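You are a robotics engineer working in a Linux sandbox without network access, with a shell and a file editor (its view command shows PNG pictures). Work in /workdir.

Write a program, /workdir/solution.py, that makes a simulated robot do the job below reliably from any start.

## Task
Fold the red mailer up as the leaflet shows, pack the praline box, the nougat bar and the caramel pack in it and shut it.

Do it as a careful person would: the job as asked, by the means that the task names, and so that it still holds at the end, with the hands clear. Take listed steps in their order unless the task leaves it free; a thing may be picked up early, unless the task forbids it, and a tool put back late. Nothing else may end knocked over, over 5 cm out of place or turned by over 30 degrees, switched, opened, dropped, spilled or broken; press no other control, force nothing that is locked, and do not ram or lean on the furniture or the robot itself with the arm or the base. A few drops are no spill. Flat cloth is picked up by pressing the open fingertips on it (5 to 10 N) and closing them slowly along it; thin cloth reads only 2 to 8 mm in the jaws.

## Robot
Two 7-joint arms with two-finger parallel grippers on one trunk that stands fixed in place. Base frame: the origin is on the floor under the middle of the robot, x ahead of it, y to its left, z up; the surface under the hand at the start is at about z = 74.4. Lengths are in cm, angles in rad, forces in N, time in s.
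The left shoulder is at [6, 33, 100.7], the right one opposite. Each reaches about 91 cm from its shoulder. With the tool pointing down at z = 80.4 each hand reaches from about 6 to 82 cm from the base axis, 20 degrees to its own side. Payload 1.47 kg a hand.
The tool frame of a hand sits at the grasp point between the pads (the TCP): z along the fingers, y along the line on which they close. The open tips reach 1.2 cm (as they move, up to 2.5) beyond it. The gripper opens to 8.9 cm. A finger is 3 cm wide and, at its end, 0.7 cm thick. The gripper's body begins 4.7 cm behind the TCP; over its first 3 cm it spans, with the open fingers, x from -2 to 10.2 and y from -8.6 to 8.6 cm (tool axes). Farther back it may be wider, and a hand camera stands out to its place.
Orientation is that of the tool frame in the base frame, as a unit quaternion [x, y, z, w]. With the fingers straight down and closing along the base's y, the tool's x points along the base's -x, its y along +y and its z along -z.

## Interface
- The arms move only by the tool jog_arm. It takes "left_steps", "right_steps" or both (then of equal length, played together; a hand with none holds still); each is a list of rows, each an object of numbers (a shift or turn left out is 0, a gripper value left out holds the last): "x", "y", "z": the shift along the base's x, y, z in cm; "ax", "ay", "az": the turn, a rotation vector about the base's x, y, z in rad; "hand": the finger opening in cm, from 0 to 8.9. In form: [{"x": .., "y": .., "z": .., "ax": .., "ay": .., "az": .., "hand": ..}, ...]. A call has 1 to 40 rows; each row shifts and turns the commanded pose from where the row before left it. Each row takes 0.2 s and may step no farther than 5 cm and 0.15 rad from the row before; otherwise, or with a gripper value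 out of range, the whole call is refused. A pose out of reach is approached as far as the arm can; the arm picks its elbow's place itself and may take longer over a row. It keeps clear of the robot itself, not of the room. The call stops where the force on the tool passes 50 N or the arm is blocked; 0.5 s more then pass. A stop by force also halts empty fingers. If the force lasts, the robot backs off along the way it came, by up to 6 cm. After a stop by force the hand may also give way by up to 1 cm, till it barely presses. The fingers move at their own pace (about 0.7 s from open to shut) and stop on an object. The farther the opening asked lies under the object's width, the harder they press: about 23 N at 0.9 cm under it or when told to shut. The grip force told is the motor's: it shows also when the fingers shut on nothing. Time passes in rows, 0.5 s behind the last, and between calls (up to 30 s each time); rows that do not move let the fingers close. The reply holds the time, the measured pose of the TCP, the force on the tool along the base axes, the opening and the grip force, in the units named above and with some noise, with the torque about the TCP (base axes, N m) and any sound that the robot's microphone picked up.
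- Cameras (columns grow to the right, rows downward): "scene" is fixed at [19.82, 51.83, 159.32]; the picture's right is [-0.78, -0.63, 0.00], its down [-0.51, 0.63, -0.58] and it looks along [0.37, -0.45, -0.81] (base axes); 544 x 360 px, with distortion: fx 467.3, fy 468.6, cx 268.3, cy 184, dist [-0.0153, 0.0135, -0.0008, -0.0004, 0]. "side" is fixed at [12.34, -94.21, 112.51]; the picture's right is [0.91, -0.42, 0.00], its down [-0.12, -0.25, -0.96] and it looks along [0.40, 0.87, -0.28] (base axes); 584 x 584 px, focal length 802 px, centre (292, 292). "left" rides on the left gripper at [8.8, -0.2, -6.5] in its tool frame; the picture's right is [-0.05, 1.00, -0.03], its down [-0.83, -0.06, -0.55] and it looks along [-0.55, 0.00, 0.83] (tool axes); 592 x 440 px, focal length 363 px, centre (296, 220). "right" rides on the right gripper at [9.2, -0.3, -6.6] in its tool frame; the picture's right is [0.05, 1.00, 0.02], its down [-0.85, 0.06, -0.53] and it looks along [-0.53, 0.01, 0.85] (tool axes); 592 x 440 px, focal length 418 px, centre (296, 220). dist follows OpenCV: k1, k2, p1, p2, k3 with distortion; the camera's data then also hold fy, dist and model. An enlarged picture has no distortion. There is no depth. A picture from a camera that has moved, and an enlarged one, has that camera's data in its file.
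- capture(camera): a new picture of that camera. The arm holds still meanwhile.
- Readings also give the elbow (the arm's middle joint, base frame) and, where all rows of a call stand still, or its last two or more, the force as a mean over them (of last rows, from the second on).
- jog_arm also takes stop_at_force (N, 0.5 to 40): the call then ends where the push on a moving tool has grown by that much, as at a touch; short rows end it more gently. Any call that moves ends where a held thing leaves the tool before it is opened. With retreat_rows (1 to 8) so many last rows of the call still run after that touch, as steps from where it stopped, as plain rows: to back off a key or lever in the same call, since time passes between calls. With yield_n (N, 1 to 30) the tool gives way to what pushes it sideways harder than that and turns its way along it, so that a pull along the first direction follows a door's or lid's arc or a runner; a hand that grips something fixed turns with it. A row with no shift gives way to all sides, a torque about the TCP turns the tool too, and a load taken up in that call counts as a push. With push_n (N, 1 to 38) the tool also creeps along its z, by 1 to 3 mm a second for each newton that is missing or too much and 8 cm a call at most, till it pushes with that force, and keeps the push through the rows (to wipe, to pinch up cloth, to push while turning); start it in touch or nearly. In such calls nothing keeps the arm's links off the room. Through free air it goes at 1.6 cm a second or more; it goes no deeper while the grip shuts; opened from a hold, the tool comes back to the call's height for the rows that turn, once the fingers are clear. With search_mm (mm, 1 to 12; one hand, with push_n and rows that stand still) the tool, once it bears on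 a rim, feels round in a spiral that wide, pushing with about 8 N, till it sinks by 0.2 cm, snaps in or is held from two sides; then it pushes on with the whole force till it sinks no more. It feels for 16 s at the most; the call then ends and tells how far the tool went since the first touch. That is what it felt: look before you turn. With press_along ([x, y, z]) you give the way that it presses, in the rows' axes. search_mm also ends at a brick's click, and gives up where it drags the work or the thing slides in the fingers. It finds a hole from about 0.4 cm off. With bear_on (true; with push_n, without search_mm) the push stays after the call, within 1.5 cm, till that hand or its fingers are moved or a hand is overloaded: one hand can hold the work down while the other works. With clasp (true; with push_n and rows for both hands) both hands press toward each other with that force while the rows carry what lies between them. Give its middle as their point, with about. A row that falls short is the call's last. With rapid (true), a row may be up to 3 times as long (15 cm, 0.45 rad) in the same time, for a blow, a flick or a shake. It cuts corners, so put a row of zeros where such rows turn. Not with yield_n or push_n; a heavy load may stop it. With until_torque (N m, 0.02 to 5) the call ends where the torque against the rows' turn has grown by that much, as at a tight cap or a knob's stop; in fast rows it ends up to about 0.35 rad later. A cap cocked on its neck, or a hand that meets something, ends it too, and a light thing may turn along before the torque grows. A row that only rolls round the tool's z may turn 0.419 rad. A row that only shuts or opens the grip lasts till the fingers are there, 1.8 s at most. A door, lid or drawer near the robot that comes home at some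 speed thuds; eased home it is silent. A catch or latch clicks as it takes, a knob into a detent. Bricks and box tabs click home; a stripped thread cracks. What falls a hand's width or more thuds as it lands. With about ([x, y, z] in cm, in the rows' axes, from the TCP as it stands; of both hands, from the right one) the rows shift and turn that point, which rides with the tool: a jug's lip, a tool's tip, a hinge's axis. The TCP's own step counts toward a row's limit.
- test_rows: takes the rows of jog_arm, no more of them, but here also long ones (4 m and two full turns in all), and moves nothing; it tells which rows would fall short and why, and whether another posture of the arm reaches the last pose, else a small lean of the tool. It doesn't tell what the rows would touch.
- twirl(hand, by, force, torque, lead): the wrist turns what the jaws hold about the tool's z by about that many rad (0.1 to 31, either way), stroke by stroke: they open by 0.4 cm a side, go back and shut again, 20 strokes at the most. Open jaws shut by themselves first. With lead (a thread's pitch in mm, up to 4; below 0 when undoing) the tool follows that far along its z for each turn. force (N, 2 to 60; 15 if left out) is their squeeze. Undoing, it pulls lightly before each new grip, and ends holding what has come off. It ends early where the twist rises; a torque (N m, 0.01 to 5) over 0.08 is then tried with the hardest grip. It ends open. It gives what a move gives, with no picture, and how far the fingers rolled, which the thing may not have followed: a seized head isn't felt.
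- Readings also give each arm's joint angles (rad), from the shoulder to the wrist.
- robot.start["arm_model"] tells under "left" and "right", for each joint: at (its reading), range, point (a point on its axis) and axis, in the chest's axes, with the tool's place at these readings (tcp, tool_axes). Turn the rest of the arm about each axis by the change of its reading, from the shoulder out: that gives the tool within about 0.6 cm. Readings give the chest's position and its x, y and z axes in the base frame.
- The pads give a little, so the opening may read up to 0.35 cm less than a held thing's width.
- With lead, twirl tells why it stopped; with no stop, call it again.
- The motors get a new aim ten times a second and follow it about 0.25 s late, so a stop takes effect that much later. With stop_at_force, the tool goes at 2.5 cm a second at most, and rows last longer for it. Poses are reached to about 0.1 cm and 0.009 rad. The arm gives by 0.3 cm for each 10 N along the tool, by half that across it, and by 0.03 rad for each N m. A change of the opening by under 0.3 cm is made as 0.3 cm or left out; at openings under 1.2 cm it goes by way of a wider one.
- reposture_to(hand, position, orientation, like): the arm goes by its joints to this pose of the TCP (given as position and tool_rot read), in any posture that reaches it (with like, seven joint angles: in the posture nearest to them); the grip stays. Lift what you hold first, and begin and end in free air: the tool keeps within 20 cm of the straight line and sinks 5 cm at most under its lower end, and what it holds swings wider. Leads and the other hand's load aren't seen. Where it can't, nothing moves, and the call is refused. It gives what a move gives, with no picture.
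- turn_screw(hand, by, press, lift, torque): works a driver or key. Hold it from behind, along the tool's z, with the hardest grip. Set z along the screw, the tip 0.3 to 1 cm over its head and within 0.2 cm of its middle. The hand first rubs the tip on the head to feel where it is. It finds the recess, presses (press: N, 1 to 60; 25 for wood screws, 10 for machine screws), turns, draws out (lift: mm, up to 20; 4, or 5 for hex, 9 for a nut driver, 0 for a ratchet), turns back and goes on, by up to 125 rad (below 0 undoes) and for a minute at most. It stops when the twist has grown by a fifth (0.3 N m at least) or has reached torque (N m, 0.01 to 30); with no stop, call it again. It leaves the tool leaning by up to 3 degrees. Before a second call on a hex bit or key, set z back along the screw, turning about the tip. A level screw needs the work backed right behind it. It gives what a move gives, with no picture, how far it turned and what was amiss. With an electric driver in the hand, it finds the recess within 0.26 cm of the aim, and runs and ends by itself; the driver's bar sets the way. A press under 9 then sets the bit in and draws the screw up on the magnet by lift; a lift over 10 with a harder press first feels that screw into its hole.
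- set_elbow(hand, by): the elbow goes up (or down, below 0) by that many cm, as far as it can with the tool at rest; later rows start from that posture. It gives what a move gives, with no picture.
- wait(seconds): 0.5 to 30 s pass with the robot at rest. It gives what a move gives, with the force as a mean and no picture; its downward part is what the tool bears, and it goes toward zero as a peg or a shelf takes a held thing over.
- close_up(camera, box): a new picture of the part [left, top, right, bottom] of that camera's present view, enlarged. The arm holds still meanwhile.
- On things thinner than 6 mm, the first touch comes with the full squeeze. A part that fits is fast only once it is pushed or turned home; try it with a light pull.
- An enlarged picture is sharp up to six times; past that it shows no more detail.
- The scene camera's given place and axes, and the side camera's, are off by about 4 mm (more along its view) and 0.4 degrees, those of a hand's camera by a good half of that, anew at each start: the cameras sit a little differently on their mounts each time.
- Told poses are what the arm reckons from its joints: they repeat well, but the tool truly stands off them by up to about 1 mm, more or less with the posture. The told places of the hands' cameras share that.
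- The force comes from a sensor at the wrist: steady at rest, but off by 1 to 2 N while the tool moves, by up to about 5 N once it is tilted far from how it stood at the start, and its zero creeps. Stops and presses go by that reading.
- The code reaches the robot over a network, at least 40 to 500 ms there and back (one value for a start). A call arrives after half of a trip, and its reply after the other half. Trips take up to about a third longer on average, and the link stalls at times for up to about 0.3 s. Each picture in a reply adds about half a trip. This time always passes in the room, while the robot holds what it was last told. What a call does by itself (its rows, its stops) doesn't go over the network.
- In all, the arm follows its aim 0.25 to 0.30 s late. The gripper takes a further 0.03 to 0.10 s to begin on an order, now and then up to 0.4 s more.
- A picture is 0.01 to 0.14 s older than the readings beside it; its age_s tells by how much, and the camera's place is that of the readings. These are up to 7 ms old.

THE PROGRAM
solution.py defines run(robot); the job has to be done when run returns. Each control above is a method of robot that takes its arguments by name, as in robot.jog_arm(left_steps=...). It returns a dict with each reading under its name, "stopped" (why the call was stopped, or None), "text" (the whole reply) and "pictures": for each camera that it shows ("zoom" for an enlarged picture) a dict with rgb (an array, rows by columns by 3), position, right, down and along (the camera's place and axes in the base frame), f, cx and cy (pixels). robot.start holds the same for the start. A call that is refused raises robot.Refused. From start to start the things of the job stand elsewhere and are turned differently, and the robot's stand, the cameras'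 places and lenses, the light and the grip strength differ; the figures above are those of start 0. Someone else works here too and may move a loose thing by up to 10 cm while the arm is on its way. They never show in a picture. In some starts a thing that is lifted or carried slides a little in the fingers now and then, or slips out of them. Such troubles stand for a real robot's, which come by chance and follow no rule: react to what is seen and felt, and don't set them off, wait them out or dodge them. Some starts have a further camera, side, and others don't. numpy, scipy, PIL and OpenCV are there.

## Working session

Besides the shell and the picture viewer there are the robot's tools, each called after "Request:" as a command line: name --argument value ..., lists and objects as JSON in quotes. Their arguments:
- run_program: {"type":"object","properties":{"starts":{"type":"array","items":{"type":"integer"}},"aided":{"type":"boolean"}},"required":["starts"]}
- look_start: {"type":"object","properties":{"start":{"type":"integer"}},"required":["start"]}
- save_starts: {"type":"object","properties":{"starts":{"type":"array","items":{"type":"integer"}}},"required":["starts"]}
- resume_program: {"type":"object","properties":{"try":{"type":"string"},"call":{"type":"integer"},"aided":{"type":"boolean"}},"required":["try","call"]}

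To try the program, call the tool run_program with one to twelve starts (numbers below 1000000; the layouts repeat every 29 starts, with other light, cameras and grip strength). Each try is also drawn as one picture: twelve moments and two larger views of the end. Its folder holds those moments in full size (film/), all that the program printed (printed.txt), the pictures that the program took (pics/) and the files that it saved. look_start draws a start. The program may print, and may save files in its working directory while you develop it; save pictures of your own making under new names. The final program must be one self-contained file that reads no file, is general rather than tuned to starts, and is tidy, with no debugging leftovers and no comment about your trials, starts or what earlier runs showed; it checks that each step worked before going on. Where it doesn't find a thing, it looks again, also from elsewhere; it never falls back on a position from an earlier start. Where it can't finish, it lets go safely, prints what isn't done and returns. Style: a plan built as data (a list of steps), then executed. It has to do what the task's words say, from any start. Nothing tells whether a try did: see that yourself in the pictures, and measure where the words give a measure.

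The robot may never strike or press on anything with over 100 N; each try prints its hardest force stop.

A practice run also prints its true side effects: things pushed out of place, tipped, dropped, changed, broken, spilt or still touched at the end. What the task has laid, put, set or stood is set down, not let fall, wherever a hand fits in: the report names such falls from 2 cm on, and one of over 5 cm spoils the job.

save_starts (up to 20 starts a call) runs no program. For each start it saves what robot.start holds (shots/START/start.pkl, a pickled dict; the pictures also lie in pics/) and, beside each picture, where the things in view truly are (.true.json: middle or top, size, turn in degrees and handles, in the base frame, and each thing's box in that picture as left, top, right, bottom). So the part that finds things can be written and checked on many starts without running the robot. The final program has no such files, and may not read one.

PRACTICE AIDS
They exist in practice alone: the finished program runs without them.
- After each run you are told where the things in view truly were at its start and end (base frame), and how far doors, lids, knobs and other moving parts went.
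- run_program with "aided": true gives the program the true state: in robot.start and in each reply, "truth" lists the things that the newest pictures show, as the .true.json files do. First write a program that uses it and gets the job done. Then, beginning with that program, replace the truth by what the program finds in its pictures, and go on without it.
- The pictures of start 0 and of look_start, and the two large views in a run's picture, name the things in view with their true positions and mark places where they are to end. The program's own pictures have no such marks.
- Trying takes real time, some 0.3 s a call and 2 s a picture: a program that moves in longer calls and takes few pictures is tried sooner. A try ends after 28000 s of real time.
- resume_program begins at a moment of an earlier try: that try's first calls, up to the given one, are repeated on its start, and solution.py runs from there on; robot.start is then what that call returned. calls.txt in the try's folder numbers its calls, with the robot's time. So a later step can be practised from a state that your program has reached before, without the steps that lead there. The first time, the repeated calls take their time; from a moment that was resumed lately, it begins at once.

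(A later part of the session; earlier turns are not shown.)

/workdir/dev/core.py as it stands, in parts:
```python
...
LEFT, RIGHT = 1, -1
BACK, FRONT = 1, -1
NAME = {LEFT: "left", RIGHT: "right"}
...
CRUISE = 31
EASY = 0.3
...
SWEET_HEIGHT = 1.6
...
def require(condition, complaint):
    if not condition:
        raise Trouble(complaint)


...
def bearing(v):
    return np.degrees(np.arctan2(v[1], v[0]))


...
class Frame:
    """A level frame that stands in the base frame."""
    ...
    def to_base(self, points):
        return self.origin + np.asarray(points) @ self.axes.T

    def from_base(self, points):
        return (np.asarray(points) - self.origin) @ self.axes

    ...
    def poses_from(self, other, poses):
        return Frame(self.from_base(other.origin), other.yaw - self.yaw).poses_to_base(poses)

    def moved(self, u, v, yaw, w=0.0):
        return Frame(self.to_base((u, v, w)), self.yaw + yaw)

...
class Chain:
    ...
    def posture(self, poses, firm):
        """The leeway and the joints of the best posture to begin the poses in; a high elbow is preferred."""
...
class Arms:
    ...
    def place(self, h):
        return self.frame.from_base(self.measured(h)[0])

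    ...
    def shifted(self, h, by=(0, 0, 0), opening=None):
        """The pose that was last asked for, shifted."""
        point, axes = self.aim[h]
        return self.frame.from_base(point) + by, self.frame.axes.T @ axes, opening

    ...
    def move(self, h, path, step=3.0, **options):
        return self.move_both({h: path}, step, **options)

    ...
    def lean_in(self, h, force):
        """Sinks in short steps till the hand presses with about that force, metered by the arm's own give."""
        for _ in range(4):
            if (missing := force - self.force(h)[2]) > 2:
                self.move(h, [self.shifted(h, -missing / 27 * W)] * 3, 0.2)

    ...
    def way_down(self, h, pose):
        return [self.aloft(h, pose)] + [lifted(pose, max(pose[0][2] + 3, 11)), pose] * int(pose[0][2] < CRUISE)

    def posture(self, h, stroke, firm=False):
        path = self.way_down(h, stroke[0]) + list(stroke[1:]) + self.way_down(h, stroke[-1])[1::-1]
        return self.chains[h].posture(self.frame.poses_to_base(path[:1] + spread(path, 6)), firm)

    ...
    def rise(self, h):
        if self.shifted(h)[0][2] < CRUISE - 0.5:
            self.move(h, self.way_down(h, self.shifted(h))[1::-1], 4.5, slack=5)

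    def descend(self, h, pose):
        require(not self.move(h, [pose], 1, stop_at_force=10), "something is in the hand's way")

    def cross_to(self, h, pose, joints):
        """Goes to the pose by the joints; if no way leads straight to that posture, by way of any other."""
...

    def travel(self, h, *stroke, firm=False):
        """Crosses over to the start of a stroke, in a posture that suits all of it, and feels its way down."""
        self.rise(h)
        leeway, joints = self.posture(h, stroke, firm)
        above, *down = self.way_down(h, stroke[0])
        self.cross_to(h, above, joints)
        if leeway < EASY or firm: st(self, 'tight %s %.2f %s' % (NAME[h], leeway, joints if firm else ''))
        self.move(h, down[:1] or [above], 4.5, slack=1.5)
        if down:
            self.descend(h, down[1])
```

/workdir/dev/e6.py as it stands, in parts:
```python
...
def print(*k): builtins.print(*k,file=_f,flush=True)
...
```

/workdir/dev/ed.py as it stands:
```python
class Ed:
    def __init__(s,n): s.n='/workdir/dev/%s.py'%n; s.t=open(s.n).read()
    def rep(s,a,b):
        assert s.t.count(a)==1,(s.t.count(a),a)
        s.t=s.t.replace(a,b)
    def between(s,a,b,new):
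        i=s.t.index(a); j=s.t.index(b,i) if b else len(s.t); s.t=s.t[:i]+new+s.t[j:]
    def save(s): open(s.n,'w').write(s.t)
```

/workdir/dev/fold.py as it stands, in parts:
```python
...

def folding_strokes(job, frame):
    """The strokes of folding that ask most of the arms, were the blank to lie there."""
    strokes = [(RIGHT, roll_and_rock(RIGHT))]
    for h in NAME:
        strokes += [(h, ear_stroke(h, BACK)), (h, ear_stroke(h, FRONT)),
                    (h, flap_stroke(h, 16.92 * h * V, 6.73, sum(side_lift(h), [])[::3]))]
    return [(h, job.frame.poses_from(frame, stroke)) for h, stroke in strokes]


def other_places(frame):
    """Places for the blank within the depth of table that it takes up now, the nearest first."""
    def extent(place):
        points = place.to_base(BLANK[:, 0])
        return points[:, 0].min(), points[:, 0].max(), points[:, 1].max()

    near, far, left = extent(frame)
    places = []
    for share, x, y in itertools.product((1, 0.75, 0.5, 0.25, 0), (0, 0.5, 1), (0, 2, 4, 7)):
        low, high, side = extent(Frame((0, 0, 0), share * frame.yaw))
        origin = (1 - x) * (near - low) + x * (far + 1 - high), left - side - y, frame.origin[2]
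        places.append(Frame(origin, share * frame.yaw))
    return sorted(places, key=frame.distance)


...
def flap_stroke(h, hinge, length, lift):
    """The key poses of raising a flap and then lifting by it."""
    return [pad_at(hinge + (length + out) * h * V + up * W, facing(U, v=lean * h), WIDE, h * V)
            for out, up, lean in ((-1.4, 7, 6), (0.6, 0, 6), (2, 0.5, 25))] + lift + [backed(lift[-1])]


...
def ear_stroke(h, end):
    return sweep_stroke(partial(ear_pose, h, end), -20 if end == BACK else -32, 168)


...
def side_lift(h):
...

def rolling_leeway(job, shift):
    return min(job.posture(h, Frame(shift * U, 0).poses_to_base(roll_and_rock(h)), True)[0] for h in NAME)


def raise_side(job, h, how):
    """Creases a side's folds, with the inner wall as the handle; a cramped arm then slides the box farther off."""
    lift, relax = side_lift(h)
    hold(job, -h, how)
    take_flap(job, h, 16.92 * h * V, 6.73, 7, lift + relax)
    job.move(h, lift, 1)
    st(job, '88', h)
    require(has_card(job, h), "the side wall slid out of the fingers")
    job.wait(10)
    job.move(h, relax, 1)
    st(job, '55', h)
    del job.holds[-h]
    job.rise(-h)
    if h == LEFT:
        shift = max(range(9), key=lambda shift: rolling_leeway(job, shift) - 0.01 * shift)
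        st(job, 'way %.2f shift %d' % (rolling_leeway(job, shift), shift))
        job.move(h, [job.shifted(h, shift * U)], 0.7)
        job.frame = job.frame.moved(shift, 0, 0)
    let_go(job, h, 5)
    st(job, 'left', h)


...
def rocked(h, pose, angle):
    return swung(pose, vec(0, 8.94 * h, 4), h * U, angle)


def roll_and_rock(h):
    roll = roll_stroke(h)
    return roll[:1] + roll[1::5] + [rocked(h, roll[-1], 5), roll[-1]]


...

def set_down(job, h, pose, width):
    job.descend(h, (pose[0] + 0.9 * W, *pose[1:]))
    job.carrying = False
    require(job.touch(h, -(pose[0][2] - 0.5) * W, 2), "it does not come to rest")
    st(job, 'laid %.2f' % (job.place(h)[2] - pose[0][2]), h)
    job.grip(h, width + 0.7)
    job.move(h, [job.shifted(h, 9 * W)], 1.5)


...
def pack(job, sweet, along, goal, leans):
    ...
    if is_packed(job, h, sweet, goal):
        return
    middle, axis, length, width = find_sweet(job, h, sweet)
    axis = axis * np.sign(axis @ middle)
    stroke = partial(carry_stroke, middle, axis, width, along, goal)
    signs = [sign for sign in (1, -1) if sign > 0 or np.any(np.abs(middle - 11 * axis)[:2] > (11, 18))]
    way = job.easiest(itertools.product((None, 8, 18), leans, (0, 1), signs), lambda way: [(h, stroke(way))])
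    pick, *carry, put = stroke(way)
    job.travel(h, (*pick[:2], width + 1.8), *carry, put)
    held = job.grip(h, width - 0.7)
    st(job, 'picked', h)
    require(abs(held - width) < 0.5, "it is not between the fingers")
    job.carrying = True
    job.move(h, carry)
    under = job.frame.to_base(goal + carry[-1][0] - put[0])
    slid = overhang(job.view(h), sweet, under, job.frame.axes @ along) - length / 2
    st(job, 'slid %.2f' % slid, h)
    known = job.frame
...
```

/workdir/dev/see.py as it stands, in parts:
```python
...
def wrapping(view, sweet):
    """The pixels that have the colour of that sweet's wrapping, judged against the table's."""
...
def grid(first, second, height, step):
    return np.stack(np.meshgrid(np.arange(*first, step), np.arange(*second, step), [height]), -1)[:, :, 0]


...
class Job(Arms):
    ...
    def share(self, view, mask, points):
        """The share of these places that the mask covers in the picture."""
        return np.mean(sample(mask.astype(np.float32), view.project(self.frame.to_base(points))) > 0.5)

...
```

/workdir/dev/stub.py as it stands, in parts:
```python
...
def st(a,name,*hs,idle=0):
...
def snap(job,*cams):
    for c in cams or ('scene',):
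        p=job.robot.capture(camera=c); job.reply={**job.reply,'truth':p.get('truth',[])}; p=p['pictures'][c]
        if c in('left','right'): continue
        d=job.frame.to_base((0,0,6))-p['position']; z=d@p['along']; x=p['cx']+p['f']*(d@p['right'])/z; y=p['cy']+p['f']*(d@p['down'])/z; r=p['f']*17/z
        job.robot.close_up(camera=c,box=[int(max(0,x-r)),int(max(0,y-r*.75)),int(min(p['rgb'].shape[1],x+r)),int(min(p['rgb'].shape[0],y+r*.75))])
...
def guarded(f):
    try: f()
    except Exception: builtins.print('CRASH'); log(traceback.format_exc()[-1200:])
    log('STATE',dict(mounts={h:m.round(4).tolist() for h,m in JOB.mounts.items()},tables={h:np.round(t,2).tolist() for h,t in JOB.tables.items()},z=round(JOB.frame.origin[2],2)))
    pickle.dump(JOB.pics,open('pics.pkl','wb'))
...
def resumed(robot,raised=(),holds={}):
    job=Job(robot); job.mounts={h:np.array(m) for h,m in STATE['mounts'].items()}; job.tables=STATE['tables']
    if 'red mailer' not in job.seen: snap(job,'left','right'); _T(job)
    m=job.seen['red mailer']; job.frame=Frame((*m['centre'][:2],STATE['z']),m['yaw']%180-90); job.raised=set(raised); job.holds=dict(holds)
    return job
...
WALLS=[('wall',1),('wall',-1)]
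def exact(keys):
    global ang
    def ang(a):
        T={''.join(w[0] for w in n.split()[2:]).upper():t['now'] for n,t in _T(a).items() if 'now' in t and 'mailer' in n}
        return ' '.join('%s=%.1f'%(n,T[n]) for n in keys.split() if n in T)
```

```bash
cd /workdir && cat > /tmp/v2.py <<'E'
import sys,os,glob,pickle; sys.path.insert(0,'/workdir/dev'); os.chdir('/tmp')
exec(''.join(open('/workdir/dev/%s.py'%n).read() for n in('core','see','fold')))
for d in sorted(glob.glob('/workdir/runs/076_*')):
    L={}
    for p in pickle.load(open(d+'/pics.pkl','rb')):
        m=p['truth'].get('red mailer')
        if m: L.setdefault(p['step'],Frame((*m['centre'][:2],0),m['yaw']%180-90))
    a=L['roll the left inner wall in']
    print(d[-2:],*['%s %.0f'%(a.from_base(L[k].origin)[:2].round(1),L[k].yaw-a.yaw) for k in('raise the right side wall','roll the right inner wall in','pack the praline box','shut the lid') if k in L])
E
python3 /tmp/v2.py; for s in 35 43; do sed -n '/pack the praline/,/left wing/p' runs/076_start$s/log.txt | grep -v -E "look|way 0.30" | sed -E 's/\[ ?-?0\.[0-3]? +-?0\.[0-3]? +0\.[12]\] -?[01]\/0//' | cut -c1-210; echo; done
```

```text
32 [ 0.5 -0.1] 2 [ 0.6 -0.1] 2 [ 0.7 -0.1] 3 [ 1.  -0.3] 3
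34 [ 0.7 -0.3] 5 [ 0.6 -0.3] 5 [ 0.8 -0.2] 5 [0.9 0. ] 5
35 [ 0.6 -0.4] 4 [ 0.6 -0.3] 4 [ 0.7 -0.3] 4 [ 1.2 -0.5] 5
37 [ 0.6 -0.4] 4 [ 0.6 -0.5] 4 [ 0.7 -0.5] 4 [ 1.1 -0.5] 4
38 [ 0.6 -0.3] 3 [ 0.8 -0.2] 3 [ 1.  -0.3] 3
39 [1.5 0.3] -1 [2.4 0.5] -2
40 [ 0.7 -0.2] 3 [ 0.7 -0.1] 3 [ 0.9 -0. ] 3 [ 1.  -0.1] 3
41 [ 0.6 -0.3] 4 [ 0.7 -0.3] 5 [ 0.7 -0.3] 5 [ 1.  -0.2] 4
42 [ 0.6 -0.2] 4 [ 0.7 -0.2] 4 [ 0.8 -0.1] 4 [1.3 0.1] 5
43 [ 0.6 -0.3] 5 [ 0.6 -0.2] 4 [ 0.7 -0. ] 4 [ 1.1 -0.1] 4
== pack the praline box 331 804
  packed 0.00   
  item [ 58.41 -10.64] -49 9.32 5.04 true [58.4, -10.4, 74.9] -49.0 [9.3, 5.0]   
  joints [-0.159, -0.424, -0.003, 2.215, 0.002, 1.347, 1.491] [0.548, 0.557, -0.089, 1.874, -0.251, 0.682, -1.625] [-2.3  22.21 30.98] [ 11.45 -27.82   3.97]
  TROUBLE something is in the hand's way l F[-0.5  1.2  0. ] w8.64 r F[-1.6 -0.5  2.2] w6.88  
== pack the praline box 351 840
  packed 0.00   
  item [ 50.09 -10.52] -46 9.35 5.05 true [50.1, -10.4, 74.9] -46.0 [9.3, 5.0]   
  picked r F[-1.4 -0.   0. ] w4.93  
  slid -0.08 true [0.2 0.2 9.5] 4.0 [9.3, 5.0] r F[-1.2 -0.  -0.2] w4.93  
  laid -0.03 true [0.3 0.2 1.2] 4.0 [9.3, 5.0] r F[-0.9  0.5  0.7] w4.93  
  packed 0.42   
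== pack the nougat bar 379 893
  packed 0.00   
  item [ 51.64 -19.  ] 2 10.94 3.49 true [51.7, -18.9, 74.7] 2.0 [10.9, 3.4]   
  picked r F[-0.5  0.2  0.7] w3.26  
  slid 0.13 true [-1.1  0.   9.4] -86.0 [10.9, 3.4] r F[-0.2  0.4 -0.3] w3.26  
  laid 0.17 true [-1.1  0.   2.9] -86.0 [10.9, 3.4] r F[-0.1 -0.1  1.5] w3.26  
  packed 0.29   
== pack the caramel pack 407 943
  packed 0.00   
  item [33.5  -4.51] 89 9.16 4.96 true [33.5, -4.4, 74.9] -91.0 [9.2, 5.0]   
  picked r F[-0.4  0.3  0.5] w4.86  
  slid -0.03 true [-1.1  0.1  9.5] -86.0 [9.2, 5.0] r F[-0.3  0.  -0.5] w4.86  
  laid 0.19 true [-1.1  0.1  4.5] -86.0 [9.2, 5.0] r F[-0.4  0.4  1. ] w4.86  
  packed 0.40   
== fold the left wing in 435 993

== pack the praline box 323 792
  packed 0.00   
  item [ 29.6  -34.51] -36 9.62 5.23 true [29.7, -34.5, 75.4] -36.0 [9.5, 5.1]   
  picked r F[-0.1  2.   9.7] w4.51  
  joints [-0.068, -0.438, 0.021, 2.211, 0.007, 1.367, 1.204] [-0.134, -0.215, 0.005, 2.887, 0.152, 0.658, 0.368] [-2.48 22.1  31.05] [  9.79 -47.02   3.31]
  TROUBLE it is not between the fingers l F[ 0.   0.2 -0.3] w8.56 r F[-0.1  2.   9.7] w4.51  
== pack the praline box 344 831
  packed 0.00   
  item [ 25.58 -39.66] -39 9.60 5.24 true [25.7, -39.6, 75.4] -39.0 [9.5, 5.1]   
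  picked r F[ 0.  -0.4  0. ] w5.09  
  slid 0.20 true [0.1 0.  9.3] 161.0 [9.5, 5.1] r F[ 0.1  0.4 -0.9] w5.09  
  laid 0.23 true [0.1 0.  1.2] 161.0 [9.5, 5.1] r F[ 0.1 -0.2  0.2] w5.09  
  packed 0.44   
== pack the nougat bar 373 894
  packed 0.00   
  item [ 44.83 -24.46] -95 11.72 3.82 true [44.9, -24.4, 75.3] 84.0 [11.7, 3.6]   
  picked r F[ 0.1 -0.2  0. ] w3.55  
  slid 0.04 true [-1.1  0.   9.3] 71.0 [11.7, 3.6] r F[ 0.7 -0.1 -0.7] w3.55  
  laid 0.22 true [-1.1  0.   2.9] 71.0 [11.7, 3.6] r F[ 0.4 -0.3 -0.1] w3.55  
  packed 0.36   
== pack the caramel pack 401 944
  packed 0.00   
  item [ 51.59 -12.8 ] 26 8.05 4.37 true [51.7, -12.7, 75.3] 26.0 [8.1, 4.4]   
  picked r F[ 0.1 -0.5  0.1] w4.29  
   ! 416 jog_arm ['row 34 (right hand): LEFT'] ['r'] [-0.3, 0.1, -0.1] [0.1, -0.6, -0.4] [([36.4, 13.0], -109.0)]
  joints [-0.07, -0.438, 0.021, 2.211, 0.007, 1.367, 1.204] [2.674, 0.745, -1.759, 2.641, 0.956, 0.942, 2.061] [-2.87 22.03 31.07] [ -1.2  -22.31   7.38]
  TROUBLE stopped in row 34 (right hand): the held thing left the tool; the commanded pose is now the measured one l F[-0.3 -0.  -0.1] w8.56 r F[ 0.3 -0.5 -0.4] w3.60  
== pack the caramel pack 423 988
  packed 0.00   
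  item [ 31.14 -10.98] 71 8.02 4.32 true [31.2, -10.8, 75.3] -109.0 [8.1, 4.4]   
  picked r F[ 0.1 -0.4 -0.2] w4.29  
  slid -0.06 true [-1.2  0.2  9.3] -109.0 [8.1, 4.4] r F[-0.1 -0.3 -0.7] w4.29  
  laid 0.18 true [-1.1  0.2  4.5] -109.0 [8.1, 4.4] r F[ 0.3 -0.8 -0.3] w4.29  
  packed 0.33   
== fold the left wing in 451 1038
```

```bash
cd /workdir && grep -E "press [0-9]|home|click|rolled" runs/076_start32/log.txt | cut -c1-170; ls runs/076_start32; for s in 32 34 35 37 40 41 42 43; do echo -n "$s "; python3 - <<E
import pickle
p=pickle.load(open('runs/076_start$s/pics.pkl','rb'))[-1]
print(' '.join('%s=%.0f'%(''.join(w[0] for w in n.split()[2:]).upper(),t['now']) for n,t in sorted(p['truth'].items()) if 'now' in t and 'mailer' in n))
if $s==32: print([t for n,t in p['truth'].items() if 'wall top' in n][0])
E
done
```

```text
  rolled l F[ 1.8 -2.6  5.9] w1.71 [0.1 0.  0.1] -0/0 LIW=131 LWT=35 RLW=-5
  press 0 3.68 l F[-0.4  3.6  7.7] w1.09 [0.1 0.1 0.1] -0/0 LIW=120 LWT=59 RLW=-5
   ! 229 jog_arm ['heard: click, click'] ['l'] [-6.5, 6.8, 23.8] [0.7, -0.2, 8.9] [([49.6, 13.4], -77.0)]
  press 5 3.38 l F[-5.1  8.9 26.5] w1.20 [0.1 0.1 0.1] -0/0 LIW=100 LWT=80 RLW=-5
  home 3.36 [ 2.1 -0.7 -1.9  2.4 -1.3  0.7 -1.7] l F[-4.  10.5 28.3] w1.20 [0.2 0.1 0.1] -0/0 LIW=99 LWT=81 RLW=-5
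  rolled r F[0.2 1.6 5.3] w1.68 [-0.1 -0.   0.1] -1/0 LIW=99 LWT=81 RIW=132 RWT=35
  press 0 3.80 r F[-5.9 -4.6 10.9] w0.92 [-0.1 -0.   0.1] -1/0 LIW=99 LWT=81 RIW=120 RWT=60
   ! 294 jog_arm ['heard: click, click'] ['r'] [-1.3, -0.8, 26.2] [-7.5, -8.5, 22.8] [([50.3, 13.4], -74.0)]
  press 5 3.34 r F[-11.2  -7.3  26.8] w1.23 [0.  0.1 0.1] -0/0 LIW=99 LWT=81 RIW=100 RWT=81
  home 3.40 [ 0.1  0.7  0.6  1.8 -0.9  0.7 -2.1] r F[-8.2 -6.1 22.1] w1.23 [0.1 0.  0.1] -0/0 LIW=99 LWT=81 RIW=98 RWT=82
  home -0.19 l F[ 0.5 -1.   1. ] w0.00 [0.4 0.2 0.1] 2/0 L=92 LIW=99 LLW=102 LWT=80 RLW=99 TF=88
calls.txt
film
film.png
log.txt
pics
pics.pkl
printed.txt
solution.py
32 BW=91 FW=89 LBE=90 LFE=90 LIW=99 LLW=102 LOW=90 LWT=80 L=92 RBE=90 RFE=90 RIW=99 RLW=99 ROW=90 RWT=80 TF=88
{'name': 'red mailer left wall top', 'centre': [48.5, 21.8, 80.8], 'moves': 'turns', 'axis': [0.96, 0.3, 0.0], 'pivot': [48.4, 22.2, 80.7], 'now': 80.5, 'shut_open': [90.0, 0.0]}
34 BW=90 FW=90 LBE=90 LFE=90 LIW=89 LLW=100 LOW=90 LWT=90 L=92 RBE=90 RFE=90 RIW=90 RLW=100 ROW=90 RWT=89 TF=88
35 BW=91 FW=89 LBE=90 LFE=90 LIW=90 LLW=102 LOW=90 LWT=89 L=92 RBE=90 RFE=90 RIW=92 RLW=100 ROW=90 RWT=87 TF=88
37 BW=91 FW=90 LBE=90 LFE=90 LIW=94 LLW=102 LOW=90 LWT=85 L=92 RBE=90 RFE=90 RIW=92 RLW=101 ROW=90 RWT=87 TF=88
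40 BW=91 FW=90 LBE=90 LFE=90 LIW=87 LLW=101 LOW=90 LWT=93 L=92 RBE=90 RFE=90 RIW=90 RLW=99 ROW=90 RWT=89 TF=88
41 BW=91 FW=90 LBE=90 LFE=90 LIW=94 LLW=100 LOW=90 LWT=86 L=92 RBE=90 RFE=90 RIW=93 RLW=101 ROW=90 RWT=87 TF=88
42 BW=91 FW=89 LBE=90 LFE=90 LIW=87 LLW=100 LOW=90 LWT=92 L=92 RBE=90 RFE=90 RIW=91 RLW=101 ROW=90 RWT=88 TF=88
43 BW=90 FW=90 LBE=90 LFE=90 LIW=90 LLW=101 LOW=90 LWT=89 L=92 RBE=90 RFE=90 RIW=89 RLW=101 ROW=90 RWT=91 TF=88
```

```bash
cd /workdir && cat > /tmp/p.py <<'E'
import sys; sys.path.insert(0,'dev')
from ed import Ed
f=Ed('fold')
f.between('def folding_strokes','def other_places','''def second_side_strokes(job, frame):
    """The right side's strokes, allowing for the way the box creeps while the left side is rolled."""
    return [(RIGHT, job.frame.poses_from(frame.moved(0.7, 0, 4), stroke))
            for stroke in (roll_and_rock(RIGHT), side_stroke(RIGHT))]


def folding_strokes(job, frame):
    """The strokes of folding that ask most of the arms, were the blank to lie there."""
    strokes = [(h, ear_stroke(h, end)) for h in NAME for end in (BACK, FRONT)] + [(LEFT, side_stroke(LEFT))]
    return second_side_strokes(job, frame) + [(h, job.frame.poses_from(frame, stroke)) for h, stroke in strokes]


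''')
f.between('def rolling_leeway','def raise_side','''def side_stroke(h):
    return flap_stroke(h, 16.92 * h * V, 6.73, sum(side_lift(h), [])[::3])


def rolling_leeway(job, shift):
    frame = job.frame.moved(shift, 0, 0)
    strokes = [(LEFT, job.frame.poses_from(frame, roll_and_rock(LEFT))), *second_side_strokes(job, frame)]
    return min(job.posture(h, stroke, firm=True)[0] for h, stroke in strokes)


''')
f.rep('def set_down(','''def lies_ready(job, h, sweet, middle, axis, width):
    """Whether the sweet still lies under the hand, clear of where the fingers will come down."""
    view, top = job.view(h), Frame(middle, bearing(axis))
    bands = (-width / 2, width / 2), (width / 2 + 0.6, width / 2 + 1.6), (-width / 2 - 1.6, -width / 2 - 0.6)
    on, *beside = (job.share(view, wrapping(view, sweet), top.to_base(grid((-3, 3), band, SWEET_HEIGHT, 0.1)))
                   for band in bands)
    st(job, 'ready %.2f %.2f' % (on, max(beside)))
    return on > 0.1 and max(beside) < 0.3


def set_down(''')
f.rep('''    job.travel(h, (*pick[:2], width + 1.8), *carry, put)
''','''    job.approach(h, (*pick[:2], width + 1.8), *carry, put)
    require(lies_ready(job, h, sweet, middle, axis, width), "it no longer lies where it was seen")
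    job.descend(h, pick, 6)
''')
f.save()
c=Ed('core')
c.rep('''    def descend(self, h, pose):
        require(not self.move(h, [pose], 1, stop_at_force=10), "something is in the hand's way")''','''    def descend(self, h, pose, force=10):
        require(not self.move(h, [pose], 1, stop_at_force=force), "something is in the hand's way")''')
c.between('    def travel(',None,'''    def approach(self, h, *stroke, firm=False):
        """Crosses over to above the start of a stroke, in a posture that suits all of it."""
        self.rise(h)
        leeway, joints = self.posture(h, stroke, firm)
        way = self.way_down(h, stroke[0])[:2]
        self.cross_to(h, way[0], joints)
        if leeway < EASY or firm: st(self, 'tight %s %.2f %s' % (NAME[h], leeway, joints if firm else ''))
        self.move(h, way[-1:], 4.5, slack=1.5)

    def travel(self, h, *stroke, firm=False):
        self.approach(h, *stroke, firm=firm)
        if stroke[0][0][2] < CRUISE:
            self.descend(h, stroke[0])
''')
c.save()
E
python3 /tmp/p.py; cat dev/e9.py; sed -n 225,236p runs/076_start32/calls.txt | cut -c1-100
cat > dev/e11.py <<'E'
def run(robot):
    def f():
        job=resumed(robot,WALLS,{RIGHT:hold_ears}); exact('LIW LWT LOW'); h=LEFT
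        st(job,'start',h)
        for by in (0.15,0.15,0.15,0.15):
            job.move(h,[job.shifted(h,-by*W)]*3); snap(job,'right'); st(job,'more',h)
        job.move(h, [rocked(h, job.shifted(h), t) for t in np.linspace(0, -5, 5)]); snap(job,'right'); st(job,'unrocked',h)
        job.move(h, [(job.place(h) + up * W, job.shifted(h)[1], opening) for up, opening in ((0.1, 1), (1, 3))], 0.5)
        job.move(h, [job.shifted(h, 8 * W)]); snap(job,'right'); st(job,'free',h)
    guarded(f)
E
dev/rs 076_start32 e11.py
```

```text
class Ramp:
    n=0
    def __iter__(s):
        s.n+=1
        return iter([(0,8)] if s.n==1 else ((0, 12), (5, 22), (5, 28), (6, 32), (6, 35), (8, 39), (2, 40), (6, 43)))
RAMP=Ramp()
def run(robot):
    def f():
        job=resumed(robot,WALLS); exact('FW BW RFE RBE LIW LWT LOW'); execute(job,PLAN[9:10])
    guarded(f)
TRIES=2
225 559.0 s jog_arm
226 560.7 s jog_arm
227 561.8 s jog_arm
228 563.5 s jog_arm
229 565.6 s jog_arm
230 567.0 s jog_arm
231 568.7 s jog_arm
232 570.1 s jog_arm
233 571.1 s jog_arm
234 572.8 s jog_arm
235 574.2 s jog_arm
236 576.0 s jog_arm
```

Request:
resume_program --try "076_start32" --call 230 --aided true

```text
start 32: the program ran to its end; ended at 581 s after 15 calls; force stops 0; side effects: sweets box right front ear is still touched; sweets box right back ear is still touched; sweets box right dust is still touched; picture: runs/077_start32/film.png
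truly, at the start (base frame, cm): red mailer middle [49.6, 13.0, 73.8], turned -78.0 degrees; praline box middle [60.7, -12.6, 74.5], turned -121.0 degrees; red mailer inside top [50.0, 13.0, 74.0], turned -78.0 degrees; nougat bar middle [59.7, -27.4, 74.5], turned 31.0 degrees; caramel pack middle [37.2, -17.5, 74.4], turned 102.0 degrees; red mailer left outer wall middle [46.9, 25.5, 73.8], turned to -0.0 degrees (shut 90.0, open 0.0); red mailer left wall top middle [46.0, 29.2, 73.8], turned to -0.0 degrees (shut 90.0, open 0.0); red mailer left back ear middle [56.1, 26.3, 73.8], turned to 0.0 degrees (shut 90.0, open 0.0); red mailer left inner wall middle [45.2, 32.8, 73.8], turned to -0.0 degrees (shut 90.0, open 0.0); red mailer left front ear middle [38.1, 22.3, 73.8], turned to -0.0 degrees (shut 90.0, open 0.0); red mailer back wall middle [58.8, 15.0, 73.8], turned to -0.0 degrees (shut 90.0, open 0.0); red mailer front wall middle [40.5, 11.0, 73.8], turned to 0.0 degrees (shut 90.0, open 0.0); red mailer left lid wing middle [65.4, 27.5, 73.8], turned to 0.0 degrees (shut 90.0, open 0.0); red mailer lid middle [67.7, 17.0, 73.8], turned to -0.0 degrees (shut 90.0, open 0.0); gingerbread roof plank middle [58.7, 43.8, 74.1], turned -6.0 degrees; red mailer right outer wall middle [52.4, 0.5, 73.8], turned to -0.0 degrees (shut 90.0, open 0.0)
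truly, at the end (base frame, cm): red mailer middle [49.7, 13.4, 73.8], turned -77.0 degrees; praline box middle [61.0, -12.7, 74.5], turned -124.0 degrees; red mailer inside top [50.1, 13.5, 74.0], turned -77.0 degrees; nougat bar middle [59.7, -27.4, 74.5], turned 31.0 degrees; caramel pack middle [37.2, -17.5, 74.4], turned 102.0 degrees; red mailer left wall top middle [47.7, 22.2, 80.7], turned to 92.8 degrees (shut 90.0, open 0.0); red mailer right back ear middle [55.0, 5.3, 77.3], turned to 88.4 degrees (shut 90.0, open 0.0); red mailer right front ear middle [48.5, 4.0, 77.1], turned to 91.0 degrees (shut 90.0, open 0.0); red mailer left lid wing middle [54.8, 25.6, 86.3], turned to 1.2 degrees (shut 90.0, open 0.0); red mailer left inner wall middle [47.8, 21.8, 77.3], turned to 86.6 degrees (shut 90.0, open 0.0); red mailer left outer wall middle [47.6, 22.5, 77.3], turned to 89.6 degrees (shut 90.0, open 0.0); red mailer right lid wing middle [59.8, 4.6, 86.2], turned to -5.3 degrees (shut 90.0, open 0.0); red mailer right outer wall middle [52.5, 0.9, 73.8], turned to 0.2 degrees (shut 90.0, open 0.0); red mailer left back ear middle [51.1, 22.9, 77.3], turned to 89.6 degrees (shut 90.0, open 0.0); red mailer left front ear middle [44.6, 21.5, 77.1], turned to 89.5 degrees (shut 90.0, open 0.0); red mailer right wall top middle [53.3, -2.8, 73.9], turned to 0.8 degrees (shut 90.0, open 0.0)
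truly, parts that move: red mailer left outer wall turns from 90 (shut) to 0 (open) degrees: -0 at the start, -0 to 90.8 on the way, 89.6 at the end; red mailer left wall top turns from 90 (shut) to 0 (open) degrees: -0 at the start, -1.1 to 94 on the way, 92.8 at the end; red mailer left back ear turns from 90 (shut) to 0 (open) degrees: 0 at the start, 0 to 155 on the way, 89.6 at the end; red mailer left inner wall turns from 90 (shut) to 0 (open) degrees: -0 at the start, -0 to 131.4 on the way, 86.6 at the end; red mailer left front ear turns from 90 (shut) to 0 (open) degrees: -0 at the start, -2.1 to 157.1 on the way, 89.5 at the end; red mailer back wall turns from 90 (shut) to 0 (open) degrees: -0 at the start, -0.1 to 132 on the way, 86.4 at the end; red mailer front wall turns from 90 (shut) to 0 (open) degrees: 0 at the start, 0 to 132.6 on the way, 91.2 at the end; red mailer left lid wing turns from 90 (shut) to 0 (open) degrees: 0 at the start, 0 to 1.4 on the way, 1.2 at the end
```

```bash
cd /workdir && dev/l | cut -c1-120; dev/emu
```

```text
#### runs/077_start32
  start l F[-5.1  8.9 26.5] w1.20  LIW=100.1 LWT=80.1 LOW=90.4
  more l F[-5.   8.6 28.7] w1.20  LIW=91.8 LWT=88.6 LOW=90.4
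  more l F[-5.7  9.7 32.1] w1.20  LIW=90.6 LWT=89.7 LOW=90.4
  more l F[-6.4 10.4 34.4] w1.20  LIW=89.1 LWT=91.3 LOW=90.4
  more l F[-4.1  4.  15. ] w1.15  LIW=86.3 LWT=94.0 LOW=90.3
   ! 10 jog_arm ['row 4 (left hand): LEFT'] ['l'] [-1.6, 2.1, 2.5] [-0.4, -0.4, 9.2] [([49.7, 13.4], -77.0)]
  unrocked l F[-3.4  6.3 16.3] w1.20  LIW=86.6 LWT=92.8 LOW=89.6
  free l F[ 0.3 -0.5 -0.2] w3.00  LIW=86.6 LWT=92.8 LOW=89.6
STATE {'mounts': {1: [-0.3393, 0.0911, -0.1001, 0.0007, 0.0028, -0.0021], -1: [0.0345, 0.2447, -0.3384, 0.0017, 0.0016, 
Traceback (most recent call last):
  File "/workdir/dev/emu.py", line 69, in <module>
    for s in(map(int,sys.argv[1:]) if len(sys.argv)>1 else LAY): go(s)
                                                                 ~~^^^
  File "/workdir/dev/emu.py", line 65, in go
    job.step=what; f=job.frame; step(job,*args); m.T['red mailer']['centre'][:2]=job.frame.origin[:2]; m.T['red mailer']['yaw']=job.frame.yaw-90
                                ~~~~^^^^^^^^^^^
  File "<string>", line 1208, in pack
  File "<string>", line 1172, in lies_ready
  File "<string>", line 1172, in <genexpr>
  File "<string>", line 526, in wrapping
AttributeError: 'FV' object has no attribute 'table'
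Traceback (most recent call last):
  File "/workdir/dev/emu.py", line 69, in <module>
    for s in(map(int,sys.argv[1:]) if len(sys.argv)>1 else LAY): go(s)
                                                                 ~~^^^
  File "/workdir/dev/emu.py", line 65, in go
    job.step=what; f=job.frame; step(job,*args); m.T['red mailer']['centre'][:2]=job.frame.origin[:2]; m.T['red mailer']['yaw']=job.frame.yaw-90
                                ~~~~^^^^^^^^^^^
  File "<string>", line 1208, in pack
  File "<string>", line 1172, in lies_ready
  File "<string>", line 1172, in <genexpr>
  File "<string>", line 526, in wrapping
AttributeError: 'FV' object has no attribute 'table'
```

```bash
cd /workdir && python3 - <<'E'
import sys; sys.path.insert(0,'dev')
from ed import Ed
f=Ed('fold')
f.rep("            lean = angle\n","            lean = angle\n    job.lean_in(h, 32)\n")
f.save()
e=Ed('emu'); e.rep("S.update(search","S.update(lies_ready=lambda *k:1,search"); e.save()
t=open('dev/s').read().replace("'spring',f(r'spring (\\S+)')","'card',f(r'card (\\S+)'),'ready',f(r'ready (\\S+ \\S+)'),'moved'*('  moved' in t)").replace(",'gape',f(r'gape (\\S+)')",""); open('dev/s','w').write(t)
E
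dev/emu | cut -c1-250; dev/mk
```

```text
0 (42.8, 3.3, 3) t=951 rep=68 {rlsw shift 0} {bbwr <44,4,6>} 
1 (34.1, 10.9, -30) t=995 rep=71 ->[34. 10.] -15 {rlsw 0.29 shift 8} {bbwr <43,8,-12>} 
2 (40.9, 18.4, 0) t=955 rep=68 {rlsw shift 2} {bbwr <44,19,3>} 
3 (49.6, 13, 12) t=957 rep=68 {rlsw shift 1} {bbwr <52,14,15>} 
4 (56.7, 24.1, -47) t=1011 rep=73 ->[52. 20.] -12 {biwr right 0.14 } {rlsw shift 0} {bbwr <54,20,-9>} 
5 (44.7, 23.1, -15) t=960 rep=68 {rlsw shift 0} {bbwr <46,23,-12>} 
6 (44.1, 17.1, 0) t=954 rep=68 {rlsw shift 0} {bbwr <46,18,3>} 
7 (48.7, 26.7, 8) t=990 rep=71 {rlsw 0.14 shift 0} {bbwr <47,27,11>} 
8 (51.7, 10.4, -3) t=957 rep=68 {rlsw shift 0} {bbwr <53,11,0>} 
9 (43.8, 24.8, 19) t=977 rep=71 {rbw 0.22 (1,35,70)} {rlsw 0.23 shift 0} {rliwi left 0.23 [ 0.7  -1.02 -0.71  2.39 -0.72  1.42 -2.56]} {bbwr <42,25,22>} 
10 (37.6, 21.8, 3) t=955 rep=68 {rlsw shift 3} {bbwr <42,23,6>} 
11 (47.9, 18.8, -3) t=953 rep=68 {rlsw shift 0} {bbwr <50,19,0>} 
12 (34.3, 18.2, 3) t=1006 rep=73 {biwr 0.17 <36,11,0>} ->[36. 11.] 0 {rlsw 0.28 shift 0} {bbwr <37,12,3>} 
      [fold left front ear  L j4]
13 (52, 21.2, -2) t=956 rep=68 {rlsw 0.28 shift 0} {bbwr <54,22,1>} 
14 (36.1, 13.7, -22) t=954 rep=66 {rlsw 0.18 shift 8} {bbwr <45,11,-19>} 
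```

Request:
run_program --starts '[38,39,58,59,60,62,65,67,70,63]' --aided true

```text
start 38: the program ran to its end; ended at 1293 s after 554 calls; force stops 0; side effects: none; picture: runs/078_start38/film.png
truly, at the start (base frame, cm): red mailer middle [43.8, 24.8, 74.6], turned -71.0 degrees; praline box middle [62.9, -10.2, 75.2], turned -171.0 degrees; red mailer inside top [44.2, 25.0, 74.7], turned -71.0 degrees; nougat bar middle [42.9, -5.2, 75.2], turned -174.0 degrees; caramel pack middle [37.4, -23.4, 75.2], turned -169.0 degrees; red mailer back wall middle [52.7, 27.8, 74.6], turned to -0.0 degrees (shut 90.0, open 0.0); red mailer left back ear middle [48.8, 38.8, 74.6], turned to 0.0 degrees (shut 90.0, open 0.0); red mailer left outer wall middle [39.7, 37.0, 74.6], turned to -0.0 degrees (shut 90.0, open 0.0); red mailer lid middle [61.4, 30.7, 74.6], turned to -0.0 degrees (shut 90.0, open 0.0); red mailer left lid wing middle [58.0, 40.9, 74.6], turned to 0.0 degrees (shut 90.0, open 0.0); red mailer right inner wall middle [50.2, 5.6, 74.6], turned to 0.0 degrees (shut 90.0, open 0.0); red mailer left wall top middle [38.5, 40.6, 74.6], turned to 0.0 degrees (shut 90.0, open 0.0); red mailer right back ear middle [56.2, 16.7, 74.6], turned to 0.0 degrees (shut 90.0, open 0.0); red mailer front wall middle [35.0, 21.9, 74.6], turned to 0.0 degrees (shut 90.0, open 0.0); red mailer right outer wall middle [47.9, 12.7, 74.6], turned to -0.0 degrees (shut 90.0, open 0.0); red mailer left front ear middle [31.4, 32.9, 74.6], turned to -0.0 degrees (shut 90.0, open 0.0)
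truly, at the end (base frame, cm): red mailer middle [45.4, 24.5, 74.6], turned -71.0 degrees; praline box middle [45.6, 24.5, 75.5], turned -161.0 degrees; nougat bar middle [44.4, 23.9, 77.1], turned 109.0 degrees; caramel pack middle [44.3, 24.1, 78.7], turned -71.0 degrees; red mailer left wall top middle [42.4, 33.0, 81.5], turned to 92.3 degrees (shut 90.0, open 0.0); red mailer right wall top middle [48.4, 16.0, 81.5], turned to 90.7 degrees (shut 90.0, open 0.0); red mailer left outer wall middle [42.3, 33.3, 78.0], turned to 89.6 degrees (shut 90.0, open 0.0); red mailer right outer wall middle [48.5, 15.7, 78.0], turned to 89.6 degrees (shut 90.0, open 0.0); red mailer left lid wing middle [43.0, 31.8, 78.7], turned to 100.8 degrees (shut 90.0, open 0.0); red mailer right lid wing middle [48.1, 17.2, 78.7], turned to 100.1 degrees (shut 90.0, open 0.0); red mailer left inner wall middle [42.6, 32.6, 78.0], turned to 87.1 degrees (shut 90.0, open 0.0); red mailer right inner wall middle [48.3, 16.3, 78.1], turned to 88.7 degrees (shut 90.0, open 0.0); gingerbread roof plank middle [33.8, 55.2, 74.8], turned -1.0 degrees; red mailer lid middle [45.5, 24.5, 81.2], turned to 91.5 degrees (shut 90.0, open 0.0); gingerbread roof plank middle [41.8, 56.1, 74.8], turned -6.0 degrees; gingerbread roof plank middle [47.9, 58.1, 74.8], turned -4.0 degrees
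truly, parts that move: red mailer back wall turns from 90 (shut) to 0 (open) degrees: -0 at the start, -0.1 to 132.1 on the way, 90.8 at the end; red mailer left back ear turns from 90 (shut) to 0 (open) degrees: 0 at the start, 0 to 155.9 on the way, 89.5 at the end; red mailer left outer wall turns from 90 (shut) to 0 (open) degrees: -0 at the start, -0 to 91.8 on the way, 89.6 at the end; red mailer lid turns from 90 (shut) to 0 (open) degrees: -0 at the start, -9.3 to 91.5 on the way, 91.5 at the end; red mailer left lid wing turns from 90 (shut) to 0 (open) degrees: 0 at the start, 0 to 168.6 on the way, 100.8 at the end; red mailer right inner wall turns from 90 (shut) to 0 (open) degrees: 0 at the start, 0 to 131.6 on the way, 88.7 at the end; red mailer left wall top turns from 90 (shut) to 0 (open) degrees: 0 at the start, -3.5 to 94.4 on the way, 92.3 at the end; red mailer right back ear turns from 90 (shut) to 0 (open) degrees: 0 at the start, -4.2 to 153.4 on the way, 89.5 at the end
Could not pack the caramel pack: stopped in row 28 (right hand): the held thing left the tool; the commanded pose is now the measured one
Could not pack the caramel pack: something is in the hand's way
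The mailer is folded, packed and shut.

start 39: the program ran to its end; ended at 1067 s after 498 calls; force stops 0; side effects: none; picture: runs/078_start39/film.png
truly, at the start (base frame, cm): red mailer middle [37.6, 21.8, 73.4], turned -87.0 degrees; praline box middle [36.0, -10.8, 74.1], turned -85.0 degrees; red mailer inside top [38.0, 21.8, 73.5], turned -87.0 degrees; nougat bar middle [60.9, 0.9, 74.0], turned 125.0 degrees; caramel pack middle [45.7, -7.6, 74.1], turned 80.0 degrees; red mailer left back ear middle [46.3, 33.8, 73.4], turned to 0.0 degrees (shut 90.0, open 0.0); red mailer left outer wall middle [37.0, 34.6, 73.4], turned to -0.0 degrees (shut 90.0, open 0.0); red mailer left wall top middle [36.8, 38.3, 73.4], turned to 0.0 degrees (shut 90.0, open 0.0); red mailer back wall middle [47.0, 22.2, 73.4], turned to -0.0 degrees (shut 90.0, open 0.0); red mailer left inner wall middle [36.6, 42.1, 73.4], turned to 0.0 degrees (shut 90.0, open 0.0); red mailer left lid wing middle [55.6, 33.4, 73.4], turned to 0.0 degrees (shut 90.0, open 0.0); red mailer left front ear middle [27.8, 33.0, 73.4], turned to -0.0 degrees (shut 90.0, open 0.0); red mailer lid middle [56.1, 22.7, 73.4], turned to -0.0 degrees (shut 90.0, open 0.0); red mailer right inner wall middle [38.6, 1.5, 73.4], turned to 0.0 degrees (shut 90.0, open 0.0); red mailer front wall middle [28.3, 21.3, 73.4], turned to 0.0 degrees (shut 90.0, open 0.0); red mailer right wall top middle [38.4, 5.2, 73.4], turned to 0.0 degrees (shut 90.0, open 0.0)
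truly, at the end (base frame, cm): red mailer middle [42.2, 21.9, 73.4], turned -82.0 degrees; praline box middle [42.4, 21.8, 74.4], turned 7.0 degrees; red mailer inside top [42.6, 22.0, 73.5], turned -82.0 degrees; nougat bar middle [41.1, 22.0, 76.0], turned 98.0 degrees; caramel pack middle [41.0, 21.7, 77.6], turned 97.0 degrees; red mailer right wall top middle [43.5, 13.0, 80.3], turned to 91.6 degrees (shut 90.0, open 0.0); red mailer left wall top middle [40.9, 30.9, 80.3], turned to 90.6 degrees (shut 90.0, open 0.0); red mailer right outer wall middle [43.6, 12.7, 76.9], turned to 89.6 degrees (shut 90.0, open 0.0); red mailer left outer wall middle [40.9, 31.2, 76.9], turned to 89.6 degrees (shut 90.0, open 0.0); red mailer right front ear middle [40.3, 12.5, 76.7], turned to 89.5 degrees (shut 90.0, open 0.0); red mailer right lid wing middle [43.5, 14.3, 77.5], turned to 100.9 degrees (shut 90.0, open 0.0); red mailer left lid wing middle [41.3, 29.6, 77.5], turned to 101.6 degrees (shut 90.0, open 0.0); red mailer left front ear middle [37.7, 30.4, 76.7], turned to 89.5 degrees (shut 90.0, open 0.0); red mailer right inner wall middle [43.5, 13.4, 76.9], turned to 87.8 degrees (shut 90.0, open 0.0); red mailer left inner wall middle [41.0, 30.5, 76.9], turned to 88.8 degrees (shut 90.0, open 0.0); red mailer left back ear middle [44.1, 31.3, 76.7], turned to 89.5 degrees (shut 90.0, open 0.0)
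truly, parts that move: red mailer left back ear turns from 90 (shut) to 0 (open) degrees: 0 at the start, 0 to 154.7 on the way, 89.5 at the end; red mailer left outer wall turns from 90 (shut) to 0 (open) degrees: -0 at the start, -0 to 90.5 on the way, 89.6 at the end; red mailer left wall top turns from 90 (shut) to 0 (open) degrees: 0 at the start, -1.1 to 92.7 on the way, 90.6 at the end; red mailer back wall turns from 90 (shut) to 0 (open) degrees: -0 at the start, -0.1 to 132.1 on the way, 90.8 at the end; red mailer left inner wall turns from 90 (shut) to 0 (open) degrees: 0 at the start, 0 to 128.2 on the way, 88.8 at the end; red mailer left lid wing turns from 90 (shut) to 0 (open) degrees: 0 at the start, 0 to 170.3 on the way, 101.6 at the end; red mailer left front ear turns from 90 (shut) to 0 (open) degrees: -0 at the start, -1.9 to 157.5 on the way, 89.5 at the end; red mailer lid turns from 90 (shut) to 0 (open) degrees: -0 at the start, -10.3 to 91.5 on the way, 91.5 at the end
The mailer is folded, packed and shut.

start 58: the program ran to its end; ended at 1037 s after 493 calls; force stops 0; side effects: none; picture: runs/078_start58/film.png
truly, at the start (base frame, cm): red mailer middle [42.8, 3.3, 74.5], turned -87.0 degrees; praline box middle [51.5, -40.5, 75.2], turned -27.0 degrees; red mailer inside top [43.2, 3.3, 74.7], turned -87.0 degrees; nougat bar middle [48.7, -27.8, 75.1], turned -26.0 degrees; caramel pack middle [35.9, -27.1, 75.2], turned 119.0 degrees; red mailer front wall middle [33.5, 2.8, 74.5], turned to 0.0 degrees (shut 90.0, open 0.0); blue t-shirt middle [54.1, -65.3, 76.6], its own corners (two of the hem, then the upper outer ends) [[49.0, -67.4, 74.7], [54.6, -64.7, 74.5], [57.2, -71.6, 74.5], [50.2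, -53.6, 74.5]], the middle of its top edge [58.8, -61.9, 74.6], 22% lying open; red mailer left front ear middle [32.9, 14.4, 74.5], turned to -0.0 degrees (shut 90.0, open 0.0); red mailer left outer wall middle [42.1, 16.1, 74.5], turned to -0.0 degrees (shut 90.0, open 0.0); red mailer back wall middle [52.1, 3.8, 74.5], turned to -0.0 degrees (shut 90.0, open 0.0); red mailer left wall top middle [41.9, 19.9, 74.5], turned to 0.0 degrees (shut 90.0, open 0.0); red mailer right front ear middle [34.2, -8.8, 74.5], turned to -0.0 degrees (shut 90.0, open 0.0); red mailer right outer wall middle [43.5, -9.5, 74.5], turned to -0.0 degrees (shut 90.0, open 0.0); red mailer left back ear middle [51.4, 15.4, 74.5], turned to 0.0 degrees (shut 90.0, open 0.0); red mailer left inner wall middle [41.7, 23.6, 74.5], turned to 0.0 degrees (shut 90.0, open 0.0); red mailer right inner wall middle [43.9, -17.0, 74.5], turned to 0.0 degrees (shut 90.0, open 0.0)
truly, at the end (base frame, cm): red mailer middle [44.4, 3.2, 74.5], turned -81.0 degrees; praline box middle [44.8, 2.9, 75.5], turned 9.0 degrees; red mailer inside top [44.8, 3.2, 74.7], turned -81.0 degrees; nougat bar middle [43.0, 4.6, 77.1], turned -72.0 degrees; caramel pack middle [43.2, 3.1, 78.6], turned 99.0 degrees; red mailer left wall top middle [42.9, 12.1, 81.4], turned to 87.7 degrees (shut 90.0, open 0.0); red mailer right wall top middle [45.8, -5.7, 81.4], turned to 89.5 degrees (shut 90.0, open 0.0); red mailer left outer wall middle [42.9, 12.4, 78.0], turned to 89.6 degrees (shut 90.0, open 0.0); red mailer left lid wing middle [43.3, 11.0, 78.6], turned to 96.6 degrees (shut 90.0, open 0.0); red mailer right outer wall middle [45.9, -6.1, 78.0], turned to 89.6 degrees (shut 90.0, open 0.0); red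 mailer left inner wall middle [43.0, 11.7, 78.1], turned to 91.7 degrees (shut 90.0, open 0.0); red mailer right front ear middle [42.6, -6.3, 77.9], turned to 89.5 degrees (shut 90.0, open 0.0); red mailer left front ear middle [39.7, 11.5, 77.9], turned to 89.5 degrees (shut 90.0, open 0.0); red mailer right lid wing middle [45.8, -4.4, 78.7], turned to 101.0 degrees (shut 90.0, open 0.0); red mailer right inner wall middle [45.8, -5.4, 78.0], turned to 89.9 degrees (shut 90.0, open 0.0); red mailer left back ear middle [46.1, 12.6, 77.8], turned to 89.5 degrees (shut 90.0, open 0.0)
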